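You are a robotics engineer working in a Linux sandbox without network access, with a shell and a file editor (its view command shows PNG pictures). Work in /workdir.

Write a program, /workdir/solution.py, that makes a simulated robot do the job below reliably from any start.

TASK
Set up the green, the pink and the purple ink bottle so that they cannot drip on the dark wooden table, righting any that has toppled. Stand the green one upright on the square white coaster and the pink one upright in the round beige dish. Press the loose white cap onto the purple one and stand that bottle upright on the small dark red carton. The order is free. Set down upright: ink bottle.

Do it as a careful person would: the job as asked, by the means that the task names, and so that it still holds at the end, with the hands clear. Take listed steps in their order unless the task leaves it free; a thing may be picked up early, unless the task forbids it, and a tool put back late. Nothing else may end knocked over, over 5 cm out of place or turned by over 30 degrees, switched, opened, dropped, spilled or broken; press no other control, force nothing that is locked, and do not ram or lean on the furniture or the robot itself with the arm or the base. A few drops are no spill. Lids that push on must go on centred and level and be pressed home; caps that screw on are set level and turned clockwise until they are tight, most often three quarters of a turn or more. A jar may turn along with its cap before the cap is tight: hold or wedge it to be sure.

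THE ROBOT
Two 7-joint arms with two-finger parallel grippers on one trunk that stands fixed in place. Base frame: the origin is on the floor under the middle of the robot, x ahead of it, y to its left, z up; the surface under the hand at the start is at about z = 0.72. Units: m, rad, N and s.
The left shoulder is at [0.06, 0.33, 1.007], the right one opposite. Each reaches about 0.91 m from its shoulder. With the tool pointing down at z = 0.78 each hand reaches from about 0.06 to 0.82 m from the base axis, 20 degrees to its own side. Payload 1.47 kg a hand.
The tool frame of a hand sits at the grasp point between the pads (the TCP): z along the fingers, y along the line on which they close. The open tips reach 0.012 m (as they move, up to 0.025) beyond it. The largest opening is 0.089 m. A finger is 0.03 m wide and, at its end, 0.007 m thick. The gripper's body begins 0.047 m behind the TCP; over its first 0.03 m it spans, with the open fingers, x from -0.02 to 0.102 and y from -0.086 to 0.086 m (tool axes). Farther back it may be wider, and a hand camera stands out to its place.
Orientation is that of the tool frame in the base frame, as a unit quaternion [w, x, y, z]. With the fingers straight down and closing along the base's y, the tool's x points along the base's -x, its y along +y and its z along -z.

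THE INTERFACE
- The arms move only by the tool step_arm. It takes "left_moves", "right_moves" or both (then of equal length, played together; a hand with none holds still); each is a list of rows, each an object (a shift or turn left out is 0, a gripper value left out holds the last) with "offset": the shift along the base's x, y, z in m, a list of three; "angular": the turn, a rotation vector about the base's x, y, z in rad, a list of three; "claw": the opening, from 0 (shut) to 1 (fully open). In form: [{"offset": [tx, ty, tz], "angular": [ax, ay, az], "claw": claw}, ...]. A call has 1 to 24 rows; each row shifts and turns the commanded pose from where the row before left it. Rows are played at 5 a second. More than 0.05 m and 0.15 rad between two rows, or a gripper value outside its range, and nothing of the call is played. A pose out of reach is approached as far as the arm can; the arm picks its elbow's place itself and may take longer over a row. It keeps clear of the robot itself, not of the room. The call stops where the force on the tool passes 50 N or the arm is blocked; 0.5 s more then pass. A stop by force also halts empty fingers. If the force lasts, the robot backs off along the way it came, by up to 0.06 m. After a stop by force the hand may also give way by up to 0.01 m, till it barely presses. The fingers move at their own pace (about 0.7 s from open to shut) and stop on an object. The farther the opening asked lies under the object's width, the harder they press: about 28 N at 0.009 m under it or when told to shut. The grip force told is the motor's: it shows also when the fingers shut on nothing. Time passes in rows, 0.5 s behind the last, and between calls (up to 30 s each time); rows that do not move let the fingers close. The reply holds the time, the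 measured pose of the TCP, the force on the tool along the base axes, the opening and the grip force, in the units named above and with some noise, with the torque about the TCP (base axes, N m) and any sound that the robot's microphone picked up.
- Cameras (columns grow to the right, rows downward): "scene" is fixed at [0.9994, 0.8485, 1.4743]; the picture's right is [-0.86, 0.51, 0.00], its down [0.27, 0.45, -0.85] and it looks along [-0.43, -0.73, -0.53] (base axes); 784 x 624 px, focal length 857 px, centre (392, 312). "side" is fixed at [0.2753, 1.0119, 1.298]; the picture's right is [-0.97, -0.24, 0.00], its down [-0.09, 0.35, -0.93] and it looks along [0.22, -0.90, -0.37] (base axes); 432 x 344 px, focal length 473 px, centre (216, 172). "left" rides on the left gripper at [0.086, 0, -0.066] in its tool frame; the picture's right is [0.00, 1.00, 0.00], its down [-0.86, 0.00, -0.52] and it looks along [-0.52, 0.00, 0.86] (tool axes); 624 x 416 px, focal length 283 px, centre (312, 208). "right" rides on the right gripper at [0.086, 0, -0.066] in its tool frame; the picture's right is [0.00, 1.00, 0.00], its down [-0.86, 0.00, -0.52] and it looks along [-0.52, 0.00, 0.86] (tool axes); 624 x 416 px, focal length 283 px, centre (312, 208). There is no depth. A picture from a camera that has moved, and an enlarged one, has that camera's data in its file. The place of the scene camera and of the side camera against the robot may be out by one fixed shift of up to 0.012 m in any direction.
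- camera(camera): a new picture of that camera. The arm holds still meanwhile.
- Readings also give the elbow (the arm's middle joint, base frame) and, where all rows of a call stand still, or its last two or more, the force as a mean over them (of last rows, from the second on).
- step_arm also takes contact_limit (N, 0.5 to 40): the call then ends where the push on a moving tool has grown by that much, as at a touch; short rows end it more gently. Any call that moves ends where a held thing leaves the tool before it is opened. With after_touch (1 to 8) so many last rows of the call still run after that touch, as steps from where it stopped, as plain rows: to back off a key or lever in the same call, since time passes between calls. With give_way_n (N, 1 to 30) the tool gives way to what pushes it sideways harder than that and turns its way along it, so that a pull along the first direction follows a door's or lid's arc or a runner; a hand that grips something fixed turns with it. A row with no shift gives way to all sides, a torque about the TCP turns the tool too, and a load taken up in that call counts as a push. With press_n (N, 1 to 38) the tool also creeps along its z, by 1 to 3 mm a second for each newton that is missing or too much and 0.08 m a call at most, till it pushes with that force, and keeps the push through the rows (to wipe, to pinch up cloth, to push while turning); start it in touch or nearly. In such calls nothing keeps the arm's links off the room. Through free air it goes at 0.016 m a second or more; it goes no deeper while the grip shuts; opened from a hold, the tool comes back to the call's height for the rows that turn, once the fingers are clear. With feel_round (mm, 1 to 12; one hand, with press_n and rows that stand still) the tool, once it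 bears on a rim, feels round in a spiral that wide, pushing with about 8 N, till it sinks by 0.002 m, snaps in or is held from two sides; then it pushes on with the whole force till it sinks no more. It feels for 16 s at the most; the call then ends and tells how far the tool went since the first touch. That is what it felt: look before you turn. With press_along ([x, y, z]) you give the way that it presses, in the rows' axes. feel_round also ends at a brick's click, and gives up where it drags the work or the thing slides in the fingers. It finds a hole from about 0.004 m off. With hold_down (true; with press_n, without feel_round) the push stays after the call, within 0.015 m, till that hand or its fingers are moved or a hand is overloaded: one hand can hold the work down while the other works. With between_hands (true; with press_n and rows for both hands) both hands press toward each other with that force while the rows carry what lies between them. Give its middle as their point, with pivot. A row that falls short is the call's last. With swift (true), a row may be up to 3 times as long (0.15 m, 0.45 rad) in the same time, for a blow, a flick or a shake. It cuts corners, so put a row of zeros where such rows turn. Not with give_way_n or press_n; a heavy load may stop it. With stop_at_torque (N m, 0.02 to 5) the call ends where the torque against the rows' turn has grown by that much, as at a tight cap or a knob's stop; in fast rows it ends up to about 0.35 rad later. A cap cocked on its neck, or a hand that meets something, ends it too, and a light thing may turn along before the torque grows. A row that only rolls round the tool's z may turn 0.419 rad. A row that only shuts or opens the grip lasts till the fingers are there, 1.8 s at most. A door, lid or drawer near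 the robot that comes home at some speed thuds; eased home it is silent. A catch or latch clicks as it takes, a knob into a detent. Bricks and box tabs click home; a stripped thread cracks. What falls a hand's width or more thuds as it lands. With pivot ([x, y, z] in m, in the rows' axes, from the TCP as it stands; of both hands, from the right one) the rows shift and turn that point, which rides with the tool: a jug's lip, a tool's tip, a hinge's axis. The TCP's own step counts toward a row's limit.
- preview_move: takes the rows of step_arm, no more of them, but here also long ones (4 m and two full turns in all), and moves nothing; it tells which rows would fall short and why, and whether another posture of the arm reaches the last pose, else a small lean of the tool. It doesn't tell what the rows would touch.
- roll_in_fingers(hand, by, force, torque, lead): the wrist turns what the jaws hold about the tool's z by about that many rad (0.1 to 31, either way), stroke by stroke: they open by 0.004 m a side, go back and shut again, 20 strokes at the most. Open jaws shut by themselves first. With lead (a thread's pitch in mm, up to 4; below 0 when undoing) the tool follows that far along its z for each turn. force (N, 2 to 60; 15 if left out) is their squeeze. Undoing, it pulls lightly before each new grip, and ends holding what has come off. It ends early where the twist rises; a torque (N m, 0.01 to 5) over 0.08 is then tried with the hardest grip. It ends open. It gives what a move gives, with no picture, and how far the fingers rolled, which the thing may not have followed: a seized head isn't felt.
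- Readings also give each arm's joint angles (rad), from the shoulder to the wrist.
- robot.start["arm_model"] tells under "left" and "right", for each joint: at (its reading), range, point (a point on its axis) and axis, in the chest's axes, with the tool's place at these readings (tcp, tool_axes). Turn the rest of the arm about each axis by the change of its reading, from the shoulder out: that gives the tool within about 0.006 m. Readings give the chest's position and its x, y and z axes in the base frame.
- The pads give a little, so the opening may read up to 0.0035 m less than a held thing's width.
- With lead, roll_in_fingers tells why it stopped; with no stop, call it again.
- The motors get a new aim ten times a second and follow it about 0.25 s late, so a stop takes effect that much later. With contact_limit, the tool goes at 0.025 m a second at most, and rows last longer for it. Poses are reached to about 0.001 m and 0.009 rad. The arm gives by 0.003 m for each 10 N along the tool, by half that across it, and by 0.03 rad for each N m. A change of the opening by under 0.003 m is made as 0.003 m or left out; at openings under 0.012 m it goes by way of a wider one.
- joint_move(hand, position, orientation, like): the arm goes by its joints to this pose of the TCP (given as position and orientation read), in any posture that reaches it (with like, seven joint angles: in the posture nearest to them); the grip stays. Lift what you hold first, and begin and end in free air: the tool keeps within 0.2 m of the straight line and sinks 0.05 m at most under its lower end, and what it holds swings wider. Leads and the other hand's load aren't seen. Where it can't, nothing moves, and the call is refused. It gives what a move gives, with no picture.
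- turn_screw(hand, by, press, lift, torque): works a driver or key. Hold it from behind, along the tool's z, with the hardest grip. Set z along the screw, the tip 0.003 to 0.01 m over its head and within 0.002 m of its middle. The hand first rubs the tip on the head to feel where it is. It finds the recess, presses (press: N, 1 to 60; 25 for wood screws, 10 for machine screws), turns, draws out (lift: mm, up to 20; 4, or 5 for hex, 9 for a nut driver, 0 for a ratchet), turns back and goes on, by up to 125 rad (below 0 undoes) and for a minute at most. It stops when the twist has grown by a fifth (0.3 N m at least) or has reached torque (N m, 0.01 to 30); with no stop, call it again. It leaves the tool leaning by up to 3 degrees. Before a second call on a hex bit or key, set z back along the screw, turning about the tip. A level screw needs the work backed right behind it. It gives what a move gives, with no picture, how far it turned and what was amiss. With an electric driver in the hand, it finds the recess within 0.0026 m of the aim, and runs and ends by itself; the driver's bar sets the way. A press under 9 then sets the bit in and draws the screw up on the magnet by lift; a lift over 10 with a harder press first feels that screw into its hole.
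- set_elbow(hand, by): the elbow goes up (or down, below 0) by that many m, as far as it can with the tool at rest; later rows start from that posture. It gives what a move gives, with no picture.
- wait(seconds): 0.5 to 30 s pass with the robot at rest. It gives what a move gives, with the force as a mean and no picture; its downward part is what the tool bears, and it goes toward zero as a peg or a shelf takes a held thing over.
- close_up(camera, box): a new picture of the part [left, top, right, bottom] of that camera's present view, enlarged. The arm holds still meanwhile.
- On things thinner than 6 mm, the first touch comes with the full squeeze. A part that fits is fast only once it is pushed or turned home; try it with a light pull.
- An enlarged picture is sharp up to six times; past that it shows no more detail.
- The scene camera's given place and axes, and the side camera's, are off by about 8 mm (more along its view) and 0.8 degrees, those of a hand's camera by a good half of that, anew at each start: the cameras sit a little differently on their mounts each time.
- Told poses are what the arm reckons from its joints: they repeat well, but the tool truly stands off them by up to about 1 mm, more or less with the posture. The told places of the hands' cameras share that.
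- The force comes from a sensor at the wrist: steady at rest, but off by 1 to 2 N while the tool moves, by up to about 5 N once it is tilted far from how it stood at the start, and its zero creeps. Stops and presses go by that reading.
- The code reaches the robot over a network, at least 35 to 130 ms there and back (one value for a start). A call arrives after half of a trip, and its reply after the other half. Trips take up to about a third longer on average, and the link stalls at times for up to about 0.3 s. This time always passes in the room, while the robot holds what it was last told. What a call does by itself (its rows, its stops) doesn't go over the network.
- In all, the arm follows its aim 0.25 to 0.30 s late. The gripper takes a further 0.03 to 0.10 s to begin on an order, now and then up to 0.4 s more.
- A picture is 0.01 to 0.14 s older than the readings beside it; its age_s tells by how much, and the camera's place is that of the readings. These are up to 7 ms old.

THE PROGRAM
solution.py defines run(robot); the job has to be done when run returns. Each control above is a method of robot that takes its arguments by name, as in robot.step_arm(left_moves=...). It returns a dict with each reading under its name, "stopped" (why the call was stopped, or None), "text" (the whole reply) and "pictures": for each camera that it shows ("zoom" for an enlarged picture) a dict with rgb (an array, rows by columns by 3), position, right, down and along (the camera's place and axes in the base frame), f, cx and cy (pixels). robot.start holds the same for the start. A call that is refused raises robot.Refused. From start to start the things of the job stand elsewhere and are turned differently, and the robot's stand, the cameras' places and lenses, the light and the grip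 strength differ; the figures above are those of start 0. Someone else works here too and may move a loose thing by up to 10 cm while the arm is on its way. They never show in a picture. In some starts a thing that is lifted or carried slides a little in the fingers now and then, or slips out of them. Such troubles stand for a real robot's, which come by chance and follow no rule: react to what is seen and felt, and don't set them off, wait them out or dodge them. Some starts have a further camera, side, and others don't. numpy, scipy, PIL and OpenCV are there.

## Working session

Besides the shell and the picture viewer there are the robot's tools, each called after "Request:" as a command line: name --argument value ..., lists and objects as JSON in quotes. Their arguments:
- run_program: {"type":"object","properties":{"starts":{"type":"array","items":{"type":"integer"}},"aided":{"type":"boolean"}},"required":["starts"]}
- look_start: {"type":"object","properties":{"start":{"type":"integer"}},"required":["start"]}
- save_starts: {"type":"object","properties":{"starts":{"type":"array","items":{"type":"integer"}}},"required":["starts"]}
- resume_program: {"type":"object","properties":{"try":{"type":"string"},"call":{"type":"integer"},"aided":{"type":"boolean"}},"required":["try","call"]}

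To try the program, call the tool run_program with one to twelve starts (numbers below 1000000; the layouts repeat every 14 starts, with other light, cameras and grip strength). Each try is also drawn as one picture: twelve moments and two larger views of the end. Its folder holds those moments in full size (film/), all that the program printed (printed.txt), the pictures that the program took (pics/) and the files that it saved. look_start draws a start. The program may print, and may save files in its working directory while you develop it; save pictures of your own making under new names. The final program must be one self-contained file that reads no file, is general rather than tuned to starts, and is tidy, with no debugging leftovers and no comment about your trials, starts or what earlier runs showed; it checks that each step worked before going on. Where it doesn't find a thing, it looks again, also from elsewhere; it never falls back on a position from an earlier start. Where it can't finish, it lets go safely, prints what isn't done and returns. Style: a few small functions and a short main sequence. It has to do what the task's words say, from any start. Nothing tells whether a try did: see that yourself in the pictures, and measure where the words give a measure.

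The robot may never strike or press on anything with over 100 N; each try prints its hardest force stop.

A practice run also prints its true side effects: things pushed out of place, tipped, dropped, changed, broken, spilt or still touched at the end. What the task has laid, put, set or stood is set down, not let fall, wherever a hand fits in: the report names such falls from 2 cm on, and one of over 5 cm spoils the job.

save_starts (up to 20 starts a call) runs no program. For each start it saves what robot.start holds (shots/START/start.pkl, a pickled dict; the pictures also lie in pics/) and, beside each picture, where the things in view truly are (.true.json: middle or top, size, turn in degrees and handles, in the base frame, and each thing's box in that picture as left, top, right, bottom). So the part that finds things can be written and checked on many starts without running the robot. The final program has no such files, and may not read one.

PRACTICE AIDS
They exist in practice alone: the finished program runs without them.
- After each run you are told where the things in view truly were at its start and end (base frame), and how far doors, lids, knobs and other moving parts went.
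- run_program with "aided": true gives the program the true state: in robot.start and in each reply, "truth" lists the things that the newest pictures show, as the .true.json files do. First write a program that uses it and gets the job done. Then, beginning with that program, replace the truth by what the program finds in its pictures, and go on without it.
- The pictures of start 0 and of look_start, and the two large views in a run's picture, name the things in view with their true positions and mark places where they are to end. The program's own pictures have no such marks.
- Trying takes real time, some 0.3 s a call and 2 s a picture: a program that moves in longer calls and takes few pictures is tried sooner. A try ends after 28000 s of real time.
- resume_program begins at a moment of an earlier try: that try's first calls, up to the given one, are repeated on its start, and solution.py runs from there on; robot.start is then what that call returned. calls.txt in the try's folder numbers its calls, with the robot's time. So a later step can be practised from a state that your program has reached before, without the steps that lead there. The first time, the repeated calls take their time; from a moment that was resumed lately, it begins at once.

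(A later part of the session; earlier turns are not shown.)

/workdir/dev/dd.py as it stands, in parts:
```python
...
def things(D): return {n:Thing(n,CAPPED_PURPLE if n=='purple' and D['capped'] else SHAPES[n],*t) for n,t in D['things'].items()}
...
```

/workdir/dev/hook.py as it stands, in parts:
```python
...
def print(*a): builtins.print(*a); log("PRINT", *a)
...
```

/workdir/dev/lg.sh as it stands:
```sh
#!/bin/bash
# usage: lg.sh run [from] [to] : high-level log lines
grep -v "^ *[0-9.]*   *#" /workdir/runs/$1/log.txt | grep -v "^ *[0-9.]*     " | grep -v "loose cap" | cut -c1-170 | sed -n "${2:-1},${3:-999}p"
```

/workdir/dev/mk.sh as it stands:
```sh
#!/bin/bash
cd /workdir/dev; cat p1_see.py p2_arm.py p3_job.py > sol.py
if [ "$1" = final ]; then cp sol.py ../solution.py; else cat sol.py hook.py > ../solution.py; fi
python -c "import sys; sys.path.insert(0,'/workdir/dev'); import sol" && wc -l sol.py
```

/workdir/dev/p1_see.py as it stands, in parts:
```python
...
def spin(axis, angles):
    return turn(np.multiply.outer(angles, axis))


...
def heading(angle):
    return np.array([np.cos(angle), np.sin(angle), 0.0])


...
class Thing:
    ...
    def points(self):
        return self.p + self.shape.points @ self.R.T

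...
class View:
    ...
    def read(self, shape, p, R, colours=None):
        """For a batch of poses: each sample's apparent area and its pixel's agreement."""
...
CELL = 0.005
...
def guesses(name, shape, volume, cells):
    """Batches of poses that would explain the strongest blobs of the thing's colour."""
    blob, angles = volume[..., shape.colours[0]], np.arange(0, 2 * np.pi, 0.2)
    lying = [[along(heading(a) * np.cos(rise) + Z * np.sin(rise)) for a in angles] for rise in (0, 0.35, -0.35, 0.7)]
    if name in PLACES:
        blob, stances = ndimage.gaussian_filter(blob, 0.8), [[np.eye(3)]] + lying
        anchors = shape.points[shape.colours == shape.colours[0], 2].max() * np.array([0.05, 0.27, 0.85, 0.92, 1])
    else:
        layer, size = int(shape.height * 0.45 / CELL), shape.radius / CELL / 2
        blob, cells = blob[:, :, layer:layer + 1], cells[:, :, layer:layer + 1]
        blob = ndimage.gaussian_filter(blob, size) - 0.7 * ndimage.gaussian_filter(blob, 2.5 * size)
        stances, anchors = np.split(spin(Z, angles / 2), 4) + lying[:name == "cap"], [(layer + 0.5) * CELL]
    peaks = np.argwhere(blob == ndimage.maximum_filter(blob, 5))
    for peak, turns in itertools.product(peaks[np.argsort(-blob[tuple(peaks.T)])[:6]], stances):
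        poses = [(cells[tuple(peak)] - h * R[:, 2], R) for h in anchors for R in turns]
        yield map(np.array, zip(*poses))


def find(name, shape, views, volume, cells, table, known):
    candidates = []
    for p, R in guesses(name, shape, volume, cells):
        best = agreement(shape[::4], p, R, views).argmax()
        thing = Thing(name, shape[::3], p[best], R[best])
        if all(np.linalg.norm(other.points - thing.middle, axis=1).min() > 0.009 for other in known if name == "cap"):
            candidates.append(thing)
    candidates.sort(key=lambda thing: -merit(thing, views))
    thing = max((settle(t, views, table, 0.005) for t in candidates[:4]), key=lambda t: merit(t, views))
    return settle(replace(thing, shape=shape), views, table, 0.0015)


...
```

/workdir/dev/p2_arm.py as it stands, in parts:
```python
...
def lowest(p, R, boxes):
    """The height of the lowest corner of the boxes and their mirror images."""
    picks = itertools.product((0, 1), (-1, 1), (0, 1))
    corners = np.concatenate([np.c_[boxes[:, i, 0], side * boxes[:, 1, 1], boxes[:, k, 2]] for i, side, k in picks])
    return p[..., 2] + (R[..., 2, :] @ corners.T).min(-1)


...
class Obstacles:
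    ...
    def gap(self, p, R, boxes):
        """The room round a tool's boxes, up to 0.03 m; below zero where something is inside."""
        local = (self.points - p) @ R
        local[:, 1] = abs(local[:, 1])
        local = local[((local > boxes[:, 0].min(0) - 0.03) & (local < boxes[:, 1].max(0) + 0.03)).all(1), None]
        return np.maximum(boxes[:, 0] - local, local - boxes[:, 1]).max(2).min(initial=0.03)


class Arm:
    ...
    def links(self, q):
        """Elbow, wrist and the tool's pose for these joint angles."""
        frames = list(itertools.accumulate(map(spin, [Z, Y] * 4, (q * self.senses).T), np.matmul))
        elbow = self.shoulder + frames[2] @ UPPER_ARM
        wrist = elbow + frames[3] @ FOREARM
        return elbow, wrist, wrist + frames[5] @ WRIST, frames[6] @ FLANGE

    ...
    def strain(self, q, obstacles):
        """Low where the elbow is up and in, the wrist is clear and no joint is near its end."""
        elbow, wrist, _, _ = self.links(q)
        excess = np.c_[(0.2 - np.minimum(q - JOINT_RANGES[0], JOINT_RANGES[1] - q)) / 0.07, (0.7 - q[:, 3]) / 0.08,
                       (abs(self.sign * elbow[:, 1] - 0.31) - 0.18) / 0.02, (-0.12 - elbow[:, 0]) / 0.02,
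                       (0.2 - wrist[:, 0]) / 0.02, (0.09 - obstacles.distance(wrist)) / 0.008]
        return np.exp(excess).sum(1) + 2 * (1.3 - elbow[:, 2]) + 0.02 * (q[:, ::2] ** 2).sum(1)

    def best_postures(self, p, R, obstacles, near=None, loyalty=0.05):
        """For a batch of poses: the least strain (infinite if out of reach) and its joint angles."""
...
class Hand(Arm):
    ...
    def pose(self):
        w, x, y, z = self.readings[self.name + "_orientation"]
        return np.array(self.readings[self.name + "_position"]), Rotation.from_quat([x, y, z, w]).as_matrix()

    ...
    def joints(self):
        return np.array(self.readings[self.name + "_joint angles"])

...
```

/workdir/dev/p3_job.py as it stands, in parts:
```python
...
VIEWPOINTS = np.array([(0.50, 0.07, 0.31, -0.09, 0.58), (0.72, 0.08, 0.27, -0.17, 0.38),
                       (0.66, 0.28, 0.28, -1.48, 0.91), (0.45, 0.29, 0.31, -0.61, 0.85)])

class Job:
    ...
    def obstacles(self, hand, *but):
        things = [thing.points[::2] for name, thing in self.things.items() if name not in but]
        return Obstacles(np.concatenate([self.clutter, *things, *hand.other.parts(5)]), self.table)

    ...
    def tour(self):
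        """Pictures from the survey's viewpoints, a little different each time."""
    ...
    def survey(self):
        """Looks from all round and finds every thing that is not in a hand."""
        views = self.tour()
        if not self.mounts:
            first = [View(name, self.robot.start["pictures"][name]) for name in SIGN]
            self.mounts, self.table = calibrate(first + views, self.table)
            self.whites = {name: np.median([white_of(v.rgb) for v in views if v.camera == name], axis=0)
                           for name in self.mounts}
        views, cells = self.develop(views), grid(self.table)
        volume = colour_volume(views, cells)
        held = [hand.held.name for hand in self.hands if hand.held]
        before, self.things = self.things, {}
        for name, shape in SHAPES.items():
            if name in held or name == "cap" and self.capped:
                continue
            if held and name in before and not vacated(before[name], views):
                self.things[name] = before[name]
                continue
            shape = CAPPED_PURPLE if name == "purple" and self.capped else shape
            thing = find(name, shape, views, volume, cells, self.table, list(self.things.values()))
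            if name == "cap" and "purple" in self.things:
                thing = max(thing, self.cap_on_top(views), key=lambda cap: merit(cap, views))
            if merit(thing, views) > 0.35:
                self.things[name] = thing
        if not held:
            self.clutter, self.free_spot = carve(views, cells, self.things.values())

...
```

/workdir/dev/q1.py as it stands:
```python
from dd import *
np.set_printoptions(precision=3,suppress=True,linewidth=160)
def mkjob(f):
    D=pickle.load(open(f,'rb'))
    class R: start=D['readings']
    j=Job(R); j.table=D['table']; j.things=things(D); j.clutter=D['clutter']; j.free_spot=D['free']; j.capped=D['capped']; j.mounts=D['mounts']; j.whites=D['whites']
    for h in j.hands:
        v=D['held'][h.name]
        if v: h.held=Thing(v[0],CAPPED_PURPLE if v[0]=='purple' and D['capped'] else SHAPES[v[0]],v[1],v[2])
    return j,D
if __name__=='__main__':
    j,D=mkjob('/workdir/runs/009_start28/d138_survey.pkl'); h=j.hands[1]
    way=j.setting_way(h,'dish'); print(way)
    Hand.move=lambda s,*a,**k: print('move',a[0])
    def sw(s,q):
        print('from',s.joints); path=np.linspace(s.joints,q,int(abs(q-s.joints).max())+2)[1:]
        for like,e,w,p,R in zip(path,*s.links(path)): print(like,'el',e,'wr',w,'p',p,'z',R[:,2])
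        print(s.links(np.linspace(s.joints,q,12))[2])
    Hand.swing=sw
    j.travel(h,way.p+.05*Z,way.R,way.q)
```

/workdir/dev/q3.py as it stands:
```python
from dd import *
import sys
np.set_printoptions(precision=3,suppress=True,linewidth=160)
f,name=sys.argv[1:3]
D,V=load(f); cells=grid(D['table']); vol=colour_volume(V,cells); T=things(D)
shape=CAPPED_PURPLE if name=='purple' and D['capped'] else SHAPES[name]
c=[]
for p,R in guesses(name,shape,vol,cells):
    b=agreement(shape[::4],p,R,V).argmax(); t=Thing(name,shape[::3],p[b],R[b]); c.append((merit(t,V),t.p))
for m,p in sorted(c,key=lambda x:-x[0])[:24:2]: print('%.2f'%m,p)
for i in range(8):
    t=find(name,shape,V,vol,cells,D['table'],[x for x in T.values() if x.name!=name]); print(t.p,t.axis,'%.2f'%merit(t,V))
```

```bash
cd /workdir/dev && cat > ed.py <<'E'
def sub(f,a,b,n=1):
    s=open(f).read(); assert s.count(a)==n,(f,a,s.count(a)); open(f,'w').write(s.replace(a,b))
def between(f,a,b,new):
    s=open(f).read(); i=s.index(a); j=s.index(b,i); open(f,'w').write(s[:i]+new+s[j:])
E
python - <<'E'
from ed import *
sub('p1_see.py','''        anchors = shape.points[shape.colours == shape.colours[0], 2].max() * np.array([0.05, 0.27, 0.85, 0.92, 1])
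''','''        shoulder = shape.points[shape.colours == shape.colours[0], 2].max()
        anchors = np.outer([0.05, 0.27, 0.85, 0.92, 1], shoulder * Z)
''')
sub('p1_see.py','''        stances, anchors = np.split(spin(Z, angles / 2), 4) + lying[:name == "cap"], [(layer + 0.5) * CELL]
''','''        stances = np.split(spin(Z, angles / 2), 4) + lying[:name == "cap"]
        anchors = [(layer + 0.5) * CELL * Z + aside * shape.radius * heading(a)
                   for aside, a in [(0, 0), *itertools.product([0.55], range(6))]]
''')
sub('p1_see.py','''poses = [(cells[tuple(peak)] - h * R[:, 2], R) for h in anchors for R in turns]''','''poses = [(cells[tuple(peak)] - R @ anchor, R) for anchor in anchors for R in turns]''')
sub('p1_see.py','''def find(name, shape, views, volume, cells, table, known):
    candidates = []
''','''def find(name, shape, views, volume, cells, table, known, last=None):
    """The pose that fits best, be it where the thing was last seen or at a blob of its colour."""
    candidates = [replace(last, shape=shape[::3])] if last else []
''')
sub('p3_job.py','list(self.things.values()))','list(self.things.values()), before.get(name))')
sub('p3_job.py','(0.66, 0.28, 0.28, -1.48, 0.91)','(0.62, 0.28, 0.28, -1.4, 0.91)')
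sub('p2_arm.py','''        local = (self.points - p) @ R
''','''        local = (self.points[self.points[:, 2] > lowest(p, R, boxes) - 0.03] - p) @ R
''')
sub('p2_arm.py','''        return np.exp(excess).sum(1) + 2 * (1.3 - elbow[:, 2]) + 0.02 * (q[:, ::2] ** 2).sum(1)''','''        return np.exp(excess).sum(1) + 2 * (1.3 - elbow[:, 2]) + 0.02 * (q[:, ::2] ** 2).sum(1) + 0.3 * (q[:, 5] < 0)''')
E
./mk.sh; python q3.py ../runs/013_start37/d343_survey.pkl dish | cut -c1-60 | sed -n '1,3p;13,15p'
cat > q4.py <<'E'
from q1 import *
import cProfile,pstats,time
j,D=mkjob('/workdir/runs/013_start37/d343_survey.pkl')
def mv(s,p,R=None,opening=None,**k):
    R=s.pose[1] if R is None else R
    q=s.best_postures(p[None],R[None],j.obstacles(s),s.joints,5)[1][0]; put(s,q)
def put(s,q):
    _,_,(p,),(R,)=s.links(q[None]); r=s.readings; r[s.name+'_position']=p; r[s.name+'_orientation']=np.roll(Rotation.from_matrix(R).as_quat(),1); r[s.name+'_joint angles']=q
Hand.move=mv; Hand.swing=lambda s,a,q: (put(s,q),print(s.name,q.round(1),s.pose[0]) if V else 0); Hand.set_fingers=lambda s,o:0; Job.picture=lambda s,c:0
V=1; t=time.time(); j.tour(); print(time.time()-t); V=0
pr=cProfile.Profile(); pr.enable()
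for i in range(8):
    try: j.tour()
    except Trouble as e: print(e)
pr.disable(); pstats.Stats(pr).sort_stats('cumtime').print_stats(14)
E
python q4.py | cut -c1-140
```

```text
1186 sol.py
0.19 [0.466 0.189 0.721]
0.16 [0.466 0.186 0.721]
0.04 [0.658 0.129 0.721]
[0.472 0.19  0.721] [0. 0. 1.] 0.54
[0.472 0.189 0.721] [0. 0. 1.] 0.53
[0.471 0.188 0.721] [0. 0. 1.] 0.53
left [ 0.4 -0.2  0.2  2.3 -0.3  0.5  0.6] [0.505 0.061 1.031]
left [ 0.3  0.6  0.1  1.3 -0.2  0.8  0.3] [0.737 0.084 0.991]
left [-0.4  0.4  0.2  1.6  0.9  1.4 -2. ] [0.633 0.26  1.001]
left [-0.5 -0.8  0.3  2.7  1.2  0.9 -1.5] [0.45  0.29  1.031]
right [ 0.4 -0.2  0.2  2.3 -0.3  0.5  0.6] [ 0.505 -0.061  1.031]
right [ 0.3  0.6  0.1  1.3 -0.2  0.8  0.3] [ 0.737 -0.084  0.991]
right [-0.4  0.4  0.2  1.6  0.9  1.4 -2. ] [ 0.633 -0.26   1.001]
right [-0.5 -0.8  0.3  2.7  1.2  0.9 -1.5] [ 0.45  -0.29   1.031]
1.226311445236206
         7828169 function calls (7828105 primitive calls) in 12.296 seconds

   Ordered by: cumulative time
   List reduced from 163 to 14 due to restriction <14>

   ncalls  tottime  percall  cumtime  percall filename:lineno(function)
        8    0.002    0.000   12.296    1.537 /workdir/dev/sol.py:809(tour)
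       80    0.026    0.000   12.294    0.154 /workdir/dev/sol.py:790(visit)
       64    0.006    0.000   11.612    0.181 /workdir/dev/sol.py:756(travel)
      832    0.031    0.000   10.621    0.013 /workdir/dev/sol.py:765(room)
    26624    0.037    0.000   10.078    0.000 /workdir/dev/sol.py:770(<genexpr>)
    25792    4.150    0.000   10.041    0.000 /workdir/dev/sol.py:502(gap)
     1728    0.004    0.000    8.989    0.005 {built-in method builtins.max}
    26624    0.598    0.000    4.290    0.000 /workdir/dev/sol.py:483(lowest)
   161728    1.932    0.000    1.932    0.000 {method 'reduce' of 'numpy.ufunc' objects}
    25792    0.015    0.000    1.491    0.000 {method 'all' of 'numpy.ndarray' objects}
      128    0.035    0.000    1.117    0.009 /workdir/dev/sol.py:752(obstacles)
      128    0.745    0.006    1.009    0.008 /workdir/dev/sol.py:496(__init__)
```

Request:
run_program --starts '[36,29,31]' --aided true

```text
start 36: the program ran to its end; ended at 424 s after 383 calls; force stops 0; side effects: none; picture: runs/014_start36/film.png
truly, at the start (base frame, m): ink refill middle [0.62, 0.097, 0.79], turned -180.0 degrees; coaster blank middle [0.587, -0.071, 0.722], turned -80.0 degrees; ink refill middle [0.697, 0.007, 0.734], turned 85.0 degrees; sorting dish middle [0.44, 0.128, 0.738], turned -103.0 degrees; ink refill middle [0.434, -0.163, 0.765], turned 154.0 degrees; gems carton middle [0.703, -0.043, 0.75], turned 175.0 degrees; ink refill cap middle [0.625, -0.2, 0.825], turned 180.0 degrees; ink refill cap middle [0.62, 0.097, 0.841], turned -180.0 degrees; ink refill middle [0.625, -0.2, 0.769], turned 180.0 degrees; storage box middle [0.66, -0.2, 0.795], turned 180.0 degrees; packing tape middle [0.495, 0.285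, 0.744], turned 180.0 degrees; ink refill cap middle [0.53, 0.03, 0.731], turned 180.0 degrees; rubber stamp middle [0.64, 0.09, 0.735], turned 180.0 degrees; lid middle [0.785, -0.19, 0.814], turned 180.0 degrees; button jar middle [0.785, -0.19, 0.769], turned 180.0 degrees; paper pad middle [0.764, 0.219, 0.75], turned 179.0 degrees
truly, at the end (base frame, m): ink refill middle [0.588, -0.071, 0.764], turned 165.0 degrees; coaster blank middle [0.587, -0.071, 0.722], turned -80.0 degrees; ink refill middle [0.442, 0.126, 0.77], turned 45.0 degrees; sorting dish middle [0.44, 0.128, 0.738], turned -103.0 degrees; ink refill middle [0.702, -0.043, 0.825], turned 153.0 degrees; gems carton middle [0.703, -0.043, 0.75], turned 175.0 degrees; ink refill cap middle [0.442, 0.126, 0.826], turned 45.0 degrees; ink refill cap middle [0.625, -0.2, 0.825], turned 180.0 degrees; packing tape middle [0.495, 0.285, 0.744], turned 180.0 degrees; ink refill middle [0.625, -0.2, 0.769], turned 180.0 degrees; storage box middle [0.66, -0.2, 0.795], turned 180.0 degrees; ink refill cap middle [0.588, -0.071, 0.815], turned 165.0 degrees; file folder middle [0.651, 0.591, 0.903], turned -133.0 degrees; ink refill cap middle [0.702, -0.043, 0.881], turned 135.0 degrees; file folder middle [0.651, 0.59, 0.897], turned -133.0 degrees; ring binder middle [0.649, 0.591, 0.869], turned -133.0 degrees
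Looking again: the left hand has no free way
All three bottles stand in their places and the purple one is capped.

start 29: the program ran to its end; ended at 291 s after 274 calls; force stops 0; side effects: none; picture: runs/014_start29/film.png
truly, at the start (base frame, m): ink refill middle [0.62, 0.097, 0.79], turned -180.0 degrees; coaster blank middle [0.521, -0.046, 0.722], turned 173.0 degrees; ink refill middle [0.676, 0.068, 0.78], turned -154.0 degrees; sorting dish middle [0.46, 0.137, 0.738], turned -121.0 degrees; ink refill middle [0.521, -0.208, 0.765], turned -134.0 degrees; gems carton middle [0.752, 0.049, 0.75], turned 148.0 degrees; ink refill cap middle [0.62, 0.097, 0.841], turned -180.0 degrees; packing tape middle [0.495, 0.285, 0.744], turned 180.0 degrees; ink refill cap middle [0.53, 0.03, 0.731], turned 180.0 degrees; ink refill cap middle [0.625, -0.2, 0.825], turned 180.0 degrees; rubber stamp middle [0.64, 0.09, 0.735], turned 180.0 degrees; ink refill cap middle [0.721, 0.043, 0.802], turned -154.0 degrees; ink refill middle [0.625, -0.2, 0.769], turned 180.0 degrees; storage box middle [0.66, -0.2, 0.795], turned 180.0 degrees; paper pad middle [0.764, 0.219, 0.75], turned 179.0 degrees; paper pad middle [0.76, 0.223, 0.738], turned 178.0 degrees
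truly, at the end (base frame, m): ink refill middle [0.52, -0.046, 0.764], turned 164.0 degrees; coaster blank middle [0.521, -0.046, 0.722], turned 173.0 degrees; ink refill middle [0.46, 0.137, 0.77], turned -165.0 degrees; sorting dish middle [0.46, 0.137, 0.738], turned -121.0 degrees; ink refill middle [0.752, 0.048, 0.825], turned -104.0 degrees; gems carton middle [0.752, 0.049, 0.75], turned 148.0 degrees; ink refill cap middle [0.46, 0.137, 0.826], turned -165.0 degrees; ink refill cap middle [0.625, -0.2, 0.825], turned 180.0 degrees; packing tape middle [0.495, 0.285, 0.744], turned 180.0 degrees; ink refill middle [0.625, -0.2, 0.769], turned 180.0 degrees; ink refill cap middle [0.52, -0.046, 0.815], turned 164.0 degrees; storage box middle [0.66, -0.2, 0.795], turned 180.0 degrees; file folder middle [0.651, 0.591, 0.903], turned -133.0 degrees; file folder middle [0.651, 0.59, 0.897], turned -133.0 degrees; ring binder middle [0.649, 0.591, 0.869], turned -133.0 degrees; file folder middle [0.665, 0.595, 0.908], turned -133.0 degrees
All three bottles stand in their places and the purple one is capped.

start 31: the program ran to its end; ended at 422 s after 391 calls; force stops 0; side effects: none; picture: runs/014_start31/film.png
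truly, at the start (base frame, m): ink refill middle [0.67, 0.047, 0.79], turned -180.0 degrees; coaster blank middle [0.558, -0.106, 0.722], turned 62.0 degrees; ink refill middle [0.749, -0.026, 0.734], turned -105.0 degrees; sorting dish middle [0.514, 0.071, 0.738], turned 101.0 degrees; ink refill middle [0.483, -0.302, 0.765], turned 93.0 degrees; gems carton middle [0.746, -0.088, 0.75], turned 65.0 degrees; ink refill cap middle [0.67, 0.047, 0.841], turned -180.0 degrees; packing tape middle [0.545, 0.235, 0.744], turned 180.0 degrees; ink refill cap middle [0.58, -0.02, 0.731], turned 180.0 degrees; rubber stamp middle [0.69, 0.04, 0.735], turned 180.0 degrees; ink refill cap middle [0.675, -0.25, 0.825], turned 180.0 degrees; ink refill middle [0.675, -0.25, 0.769], turned 180.0 degrees; storage box middle [0.71, -0.25, 0.795], turned 180.0 degrees; paper pad middle [0.814, 0.169, 0.75], turned 179.0 degrees; paper pad middle [0.81, 0.173, 0.738], turned 178.0 degrees
truly, at the end (base frame, m): ink refill middle [0.56, -0.107, 0.764], turned 78.0 degrees; coaster blank middle [0.558, -0.106, 0.722], turned 62.0 degrees; ink refill middle [0.513, 0.068, 0.77], turned -34.0 degrees; sorting dish middle [0.514, 0.071, 0.738], turned 101.0 degrees; ink refill middle [0.744, -0.087, 0.825], turned -60.0 degrees; gems carton middle [0.746, -0.088, 0.75], turned 65.0 degrees; ink refill cap middle [0.56, -0.107, 0.815], turned 78.0 degrees; packing tape middle [0.545, 0.235, 0.744], turned 180.0 degrees; ink refill cap middle [0.675, -0.25, 0.825], turned 180.0 degrees; ink refill cap middle [0.513, 0.068, 0.826], turned -34.0 degrees; ink refill middle [0.675, -0.25, 0.769], turned 180.0 degrees; storage box middle [0.71, -0.25, 0.795], turned 180.0 degrees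; file folder middle [0.701, 0.541, 0.903], turned -133.0 degrees; file folder middle [0.701, 0.54, 0.897], turned -133.0 degrees; ring binder middle [0.699, 0.541, 0.869], turned -133.0 degrees; ink refill cap middle [0.744, -0.087, 0.881], turned -35.0 degrees
Looking again: the green left the fingers
All three bottles stand in their places and the purple one is capped.
```

```bash
cd /workdir && for r in 014_start36 014_start29 014_start31; do echo "== $r"; dev/lg.sh $r | grep -v "refit\|gain\| load \|taking"| cut -c1-130; done
```

```text
== 014_start36
  46.1 SURVEY table 0.7195 undone ['pink', 'green', 'purple', 'cap']
  46.1 PLAN cap right cost 0.4 a0 h19 hd0/29 gap28/30
  87.9 SET_DOWN
 109.6 PRESS_CAP
 114.4 cap on top cap p[0.4345, -0.1631, 0.8095] a[0.0, 0.0, 1.0] err [-0.5, -0.1, -1.5] tilt 0/0 off [-0.2, -0.6, 0.0] views 3 me
 135.3 PLAN pink right cost 7.2 a-125 h4 hd174/-104 gap0/30
 135.3 PLAN green left cost 0.7 a-20 h65 hd104/89 gap27/29
 159.2 SET_DOWN
 184.7 PLAN pink right cost 7.2 a-125 h4 hd174/-104 gap0/30
 184.7 EASE_OUT
 249.3 SURVEY table 0.7195 undone ['pink', 'purple']
 249.3 PLAN pink right cost 3.4 a85 h28 hd-3/75 gap5/30
 279.0 HAND_OVER
 284.0 BACK_OFF
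 292.8 SURVEY table 0.7195 undone ['pink', 'purple']
 292.8 HAND_OVER
 317.2 SET_DOWN
 345.9 PLAN purple right cost 0.6 a20 h75 hd59/75 gap30/30
 361.2 SET_DOWN
 423.2 SURVEY table 0.7195 undone []
 423.2 PRINT All three bottles stand in their places and the purple one is capped.
 423.2 END real 801
== 014_start29
  44.6 SURVEY table 0.7198 undone ['pink', 'green', 'purple', 'cap']
  44.6 PLAN cap right cost 1.1 a0 h19 hd89/164 gap10/18
  87.0 SET_DOWN
 107.4 PRESS_CAP
 112.2 cap on top cap p[0.5205, -0.209, 0.8098] a[0.0, 0.0, 1.0] err [-0.5, -1.0, -1.2] tilt 0/0 off [-1.1, -0.1, 0.0] views 3 mer
 131.0 PLAN pink right cost 2.9 a70 h36 hd-16/75 gap12/30
 150.4 SET_DOWN
 180.7 PLAN green left cost 0.4 a20 h65 hd-29/-45 gap30/30
 195.4 SET_DOWN
 213.2 PLAN purple right cost 0.9 a-50 h75 hd164/-165 gap22/28
 230.6 SET_DOWN
 290.9 SURVEY table 0.7198 undone []
 290.9 PRINT All three bottles stand in their places and the purple one is capped.
 290.9 END real 536
== 014_start31
  43.8 SURVEY table 0.7199 undone ['pink', 'green', 'purple', 'cap']
  43.8 PLAN cap right cost 0.5 a0 h19 hd75/15 gap16/30
  84.7 SET_DOWN
 104.3 PRESS_CAP
 108.9 cap on top cap p[0.4838, -0.3022, 0.8099] a[0.0, 0.0, 1.0] err [0.8, -0.2, -1.1] tilt 0/0 off [-0.7, -0.0, 0.0] views 2 mer
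 130.1 PLAN pink right cost 7.1 a100 h4 hd-15/90 gap0/30
 130.1 PLAN green left cost 0.7 a20 h65 hd-29/-60 gap16/30
 146.7 SET_DOWN
 148.8 BACK_OFF
 193.7 SURVEY table 0.7199 undone ['pink', 'green', 'purple']
 193.7 PLAN pink right cost 4.4 a100 h4 hd-15/83 gap5/30
 193.7 PLAN green left cost 2.5 a-100 h28 hd-89/90 gap18/30
 223.2 HAND_OVER
 252.1 SET_DOWN
 272.2 PLAN pink right cost 4.4 a100 h4 hd-15/90 gap5/30
 291.9 HAND_OVER
 321.8 SET_DOWN
 340.1 PLAN purple right cost 0.8 a-35 h75 hd-60/164 gap30/30
 356.9 SET_DOWN
 422.3 SURVEY table 0.7199 undone []
 422.3 PRINT All three bottles stand in their places and the purple one is capped.
 422.3 END real 808
```

View /workdir/runs/014_start36/film.png

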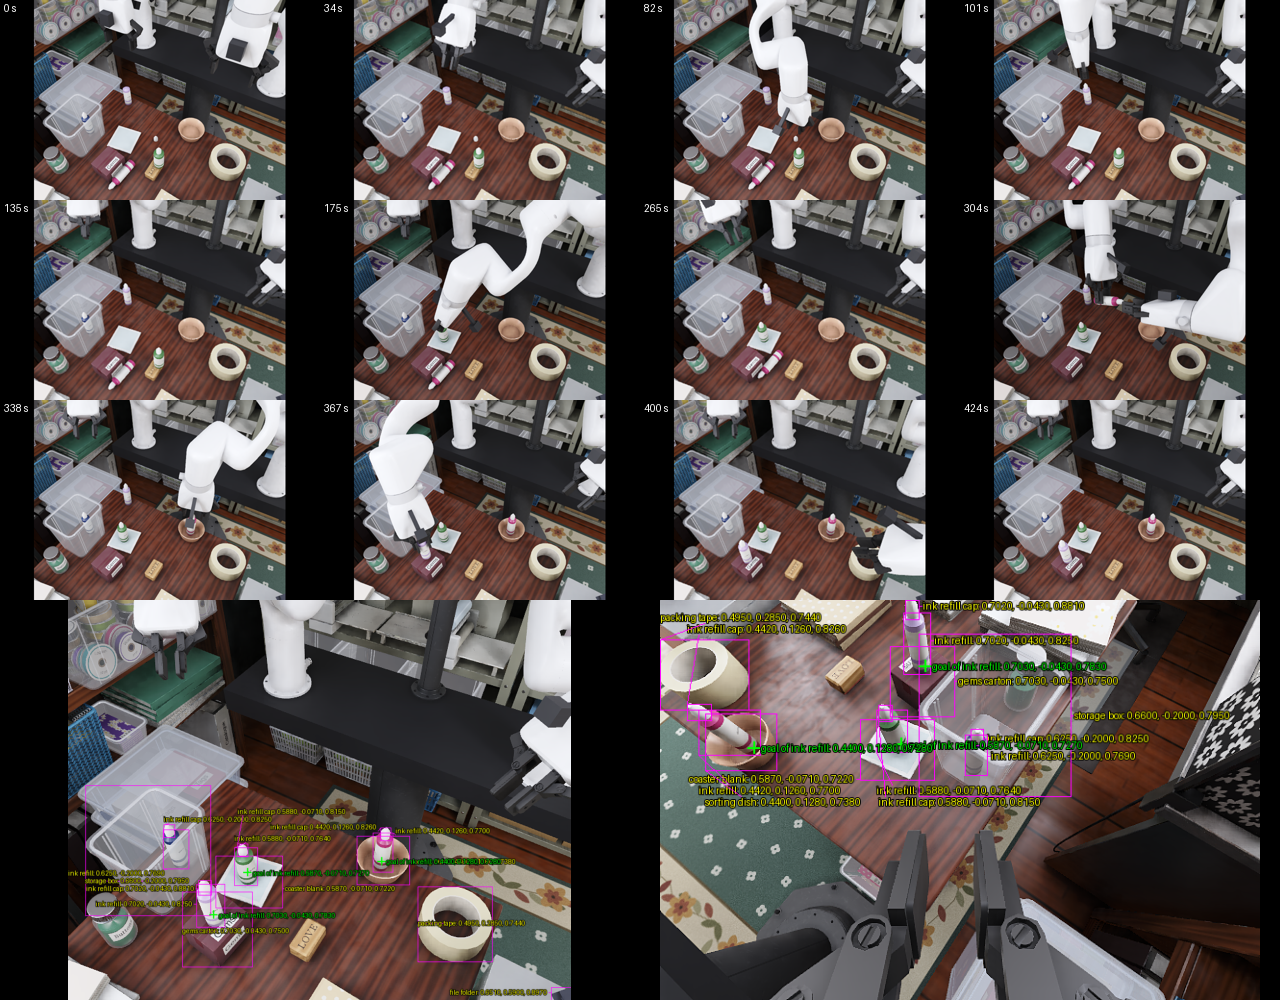

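```bash
cd /workdir; ls -l --time-style=full-iso runs/014_*/solution.py runs/014_*/film.png runs/014_*/log.txt | awk '{print $7,$9}' | cut -c1-8,19-; grep -n -B8 -A3 "no free way" runs/014_start36/log.txt | cut -c1-190; grep -B8 "left the fingers" runs/014_start31/log.txt | cut -c1-220; ls runs/014_start36/d2*
```

```text
00:00:00 runs/014_start29/film.png
13:32:22 runs/014_start29/log.txt
13:23:25 runs/014_start29/solution.py
00:00:00 runs/014_start31/film.png
13:36:53 runs/014_start31/log.txt
13:23:25 runs/014_start31/solution.py
00:00:00 runs/014_start36/film.png
13:36:48 runs/014_start36/log.txt
13:23:26 runs/014_start36/solution.py
176- 277.2   #223 step_ r 1 [0.6382, 0.0116, 0.7509] F [-0.2, 0.1, 0.2] w 0.0272 q [0.4, 1.0, 0.2, 1.2, -0.0, 1.0, 0.6]  el [0.31, -0.21, 1.12]  
177- 279.0 HAND_OVER
178- 279.0   #224 step_ r 3 [0.6376, 0.0116, 0.8394] F [0.3, 0.2, -0.4] w 0.0272 q [0.4, 0.9, 0.2, 1.1, -0.0, 1.2, 0.6]  el [0.29, -0.22, 1.16]  
179- 280.9   #225 joint r 0 [0.6192, -0.0074, 0.8946] F [0.5, -0.1, -0.5] w 0.0272 q [0.3, 0.5, 0.3, 1.8, -0.2, 0.6, 0.1] dq 0.01 el [0.23, -0.27, 1.25]  
180- 282.4   #226 joint r 0 [0.522, -0.0195, 0.9252] F [0.8, 0.6, -1.2] w 0.0272 q [0.1, 0.1, 0.4, 2.4, -0.4, 0.1, -0.5] dq 0.06 el [0.13, -0.3, 1.3]  
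181- 284.0 gain 0.319 [0.7, -0.6, -1.7] deg 4
182- 284.0 load pink p[0.5307, -0.0407, 0.8983] a[0.04, 0.93, 0.37] err [0.4, 0.0, -1.0] tilt 68/68 CHANGED [-1.0, 0.0, 5.9]
183- 284.0 taking pink left cost 0.9 a-5 h75 hd76/29 gap12/23
184: 284.0 PRINT Looking again: the left hand has no free way
185- 284.0 BACK_OFF
186- 284.0   #234 step_ l 1 [0.4502, 0.29, 1.0298] F [-0.4, 0.1, 0.0] w 0.02 q [-0.4, -0.8, 0.3, 2.7, 1.2, 0.8, -1.5]  el [-0.08, 0.25, 1.25]  
187- 288.5   #235 joint l 0 [0.6116, 0.2791, 0.9995] F [-0.3, 0.0, -0.7] w 0.02 q [-0.5, 0.2, 0.3, 1.9, 0.9, 1.1, -1.9] dq 0.06 el [0.16, 0.37, 1.28]  
 138.9 refit green p[0.6714, 0.0465, 0.7494] a[0.0, 0.0, 1.0] err [1.4, -0.5, -0.6] tilt 0/0
 138.9   #113 step_ l 1 [0.6535, 0.057, 0.8734] F [0.8, 0.4, 0.4] w 0.0515 q [0.3, 0.5, 0.1, 1.8, -0.0, 0.5, -0.1]  el [0.23, 0.26, 1.24]  
 140.4   #114 step_ l 2 [0.6687, 0.0472, 0.8202] F [0.6, 0.5, 0.0] w 0.0515 q [0.3, 0.6, 0.1, 1.7, -0.0, 0.4, -0.1]  el [0.26, 0.25, 1.21]  
 143.2   #115 step_ l 2 [0.6692, 0.0482, 0.8199] F [0.5, 0.4, -0.1] w 0.0515 q [0.3, 0.6, 0.1, 1.7, -0.0, 0.4, -0.1]  el [0.26, 0.25, 1.21]  
 144.2   #116 step_ l 2 [0.6693, 0.0481, 0.8211] F [0.2, 0.4, -0.2] w 0.0515 q [0.3, 0.6, 0.1, 1.7, -0.0, 0.4, -0.1]  el [0.26, 0.25, 1.21]  
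 145.2   #120 step_ l 1 [0.6693, 0.0481, 0.8211] F [0.4, 0.5, -0.1] w 0.0308 q [0.3, 0.6, 0.1, 1.7, -0.0, 0.4, -0.1]  el [0.26, 0.25, 1.21]  
 146.7 SET_DOWN
 146.7   #121 step_ l 3 [0.6693, 0.0475, 0.9004] F [0.4, 0.4, -0.1] w 0.0215 q [0.3, 0.5, 0.1, 1.7, -0.0, 0.6, -0.1]  el [0.24, 0.26, 1.24] thud stopped in row 3 (left hand): the held thing left the tool; the comman
 148.8 PRINT Looking again: the green left the fingers
runs/014_start36/d205_survey.pkl
runs/014_start36/d216_look.pkl
runs/014_start36/d232_look.pkl
runs/014_start36/d239_survey.pkl
runs/014_start36/d246_look.pkl
runs/014_start36/d256_look.pkl
runs/014_start36/d277_look.pkl
runs/014_start36/d284_look.pkl
runs/014_start36/d299_look.pkl
```

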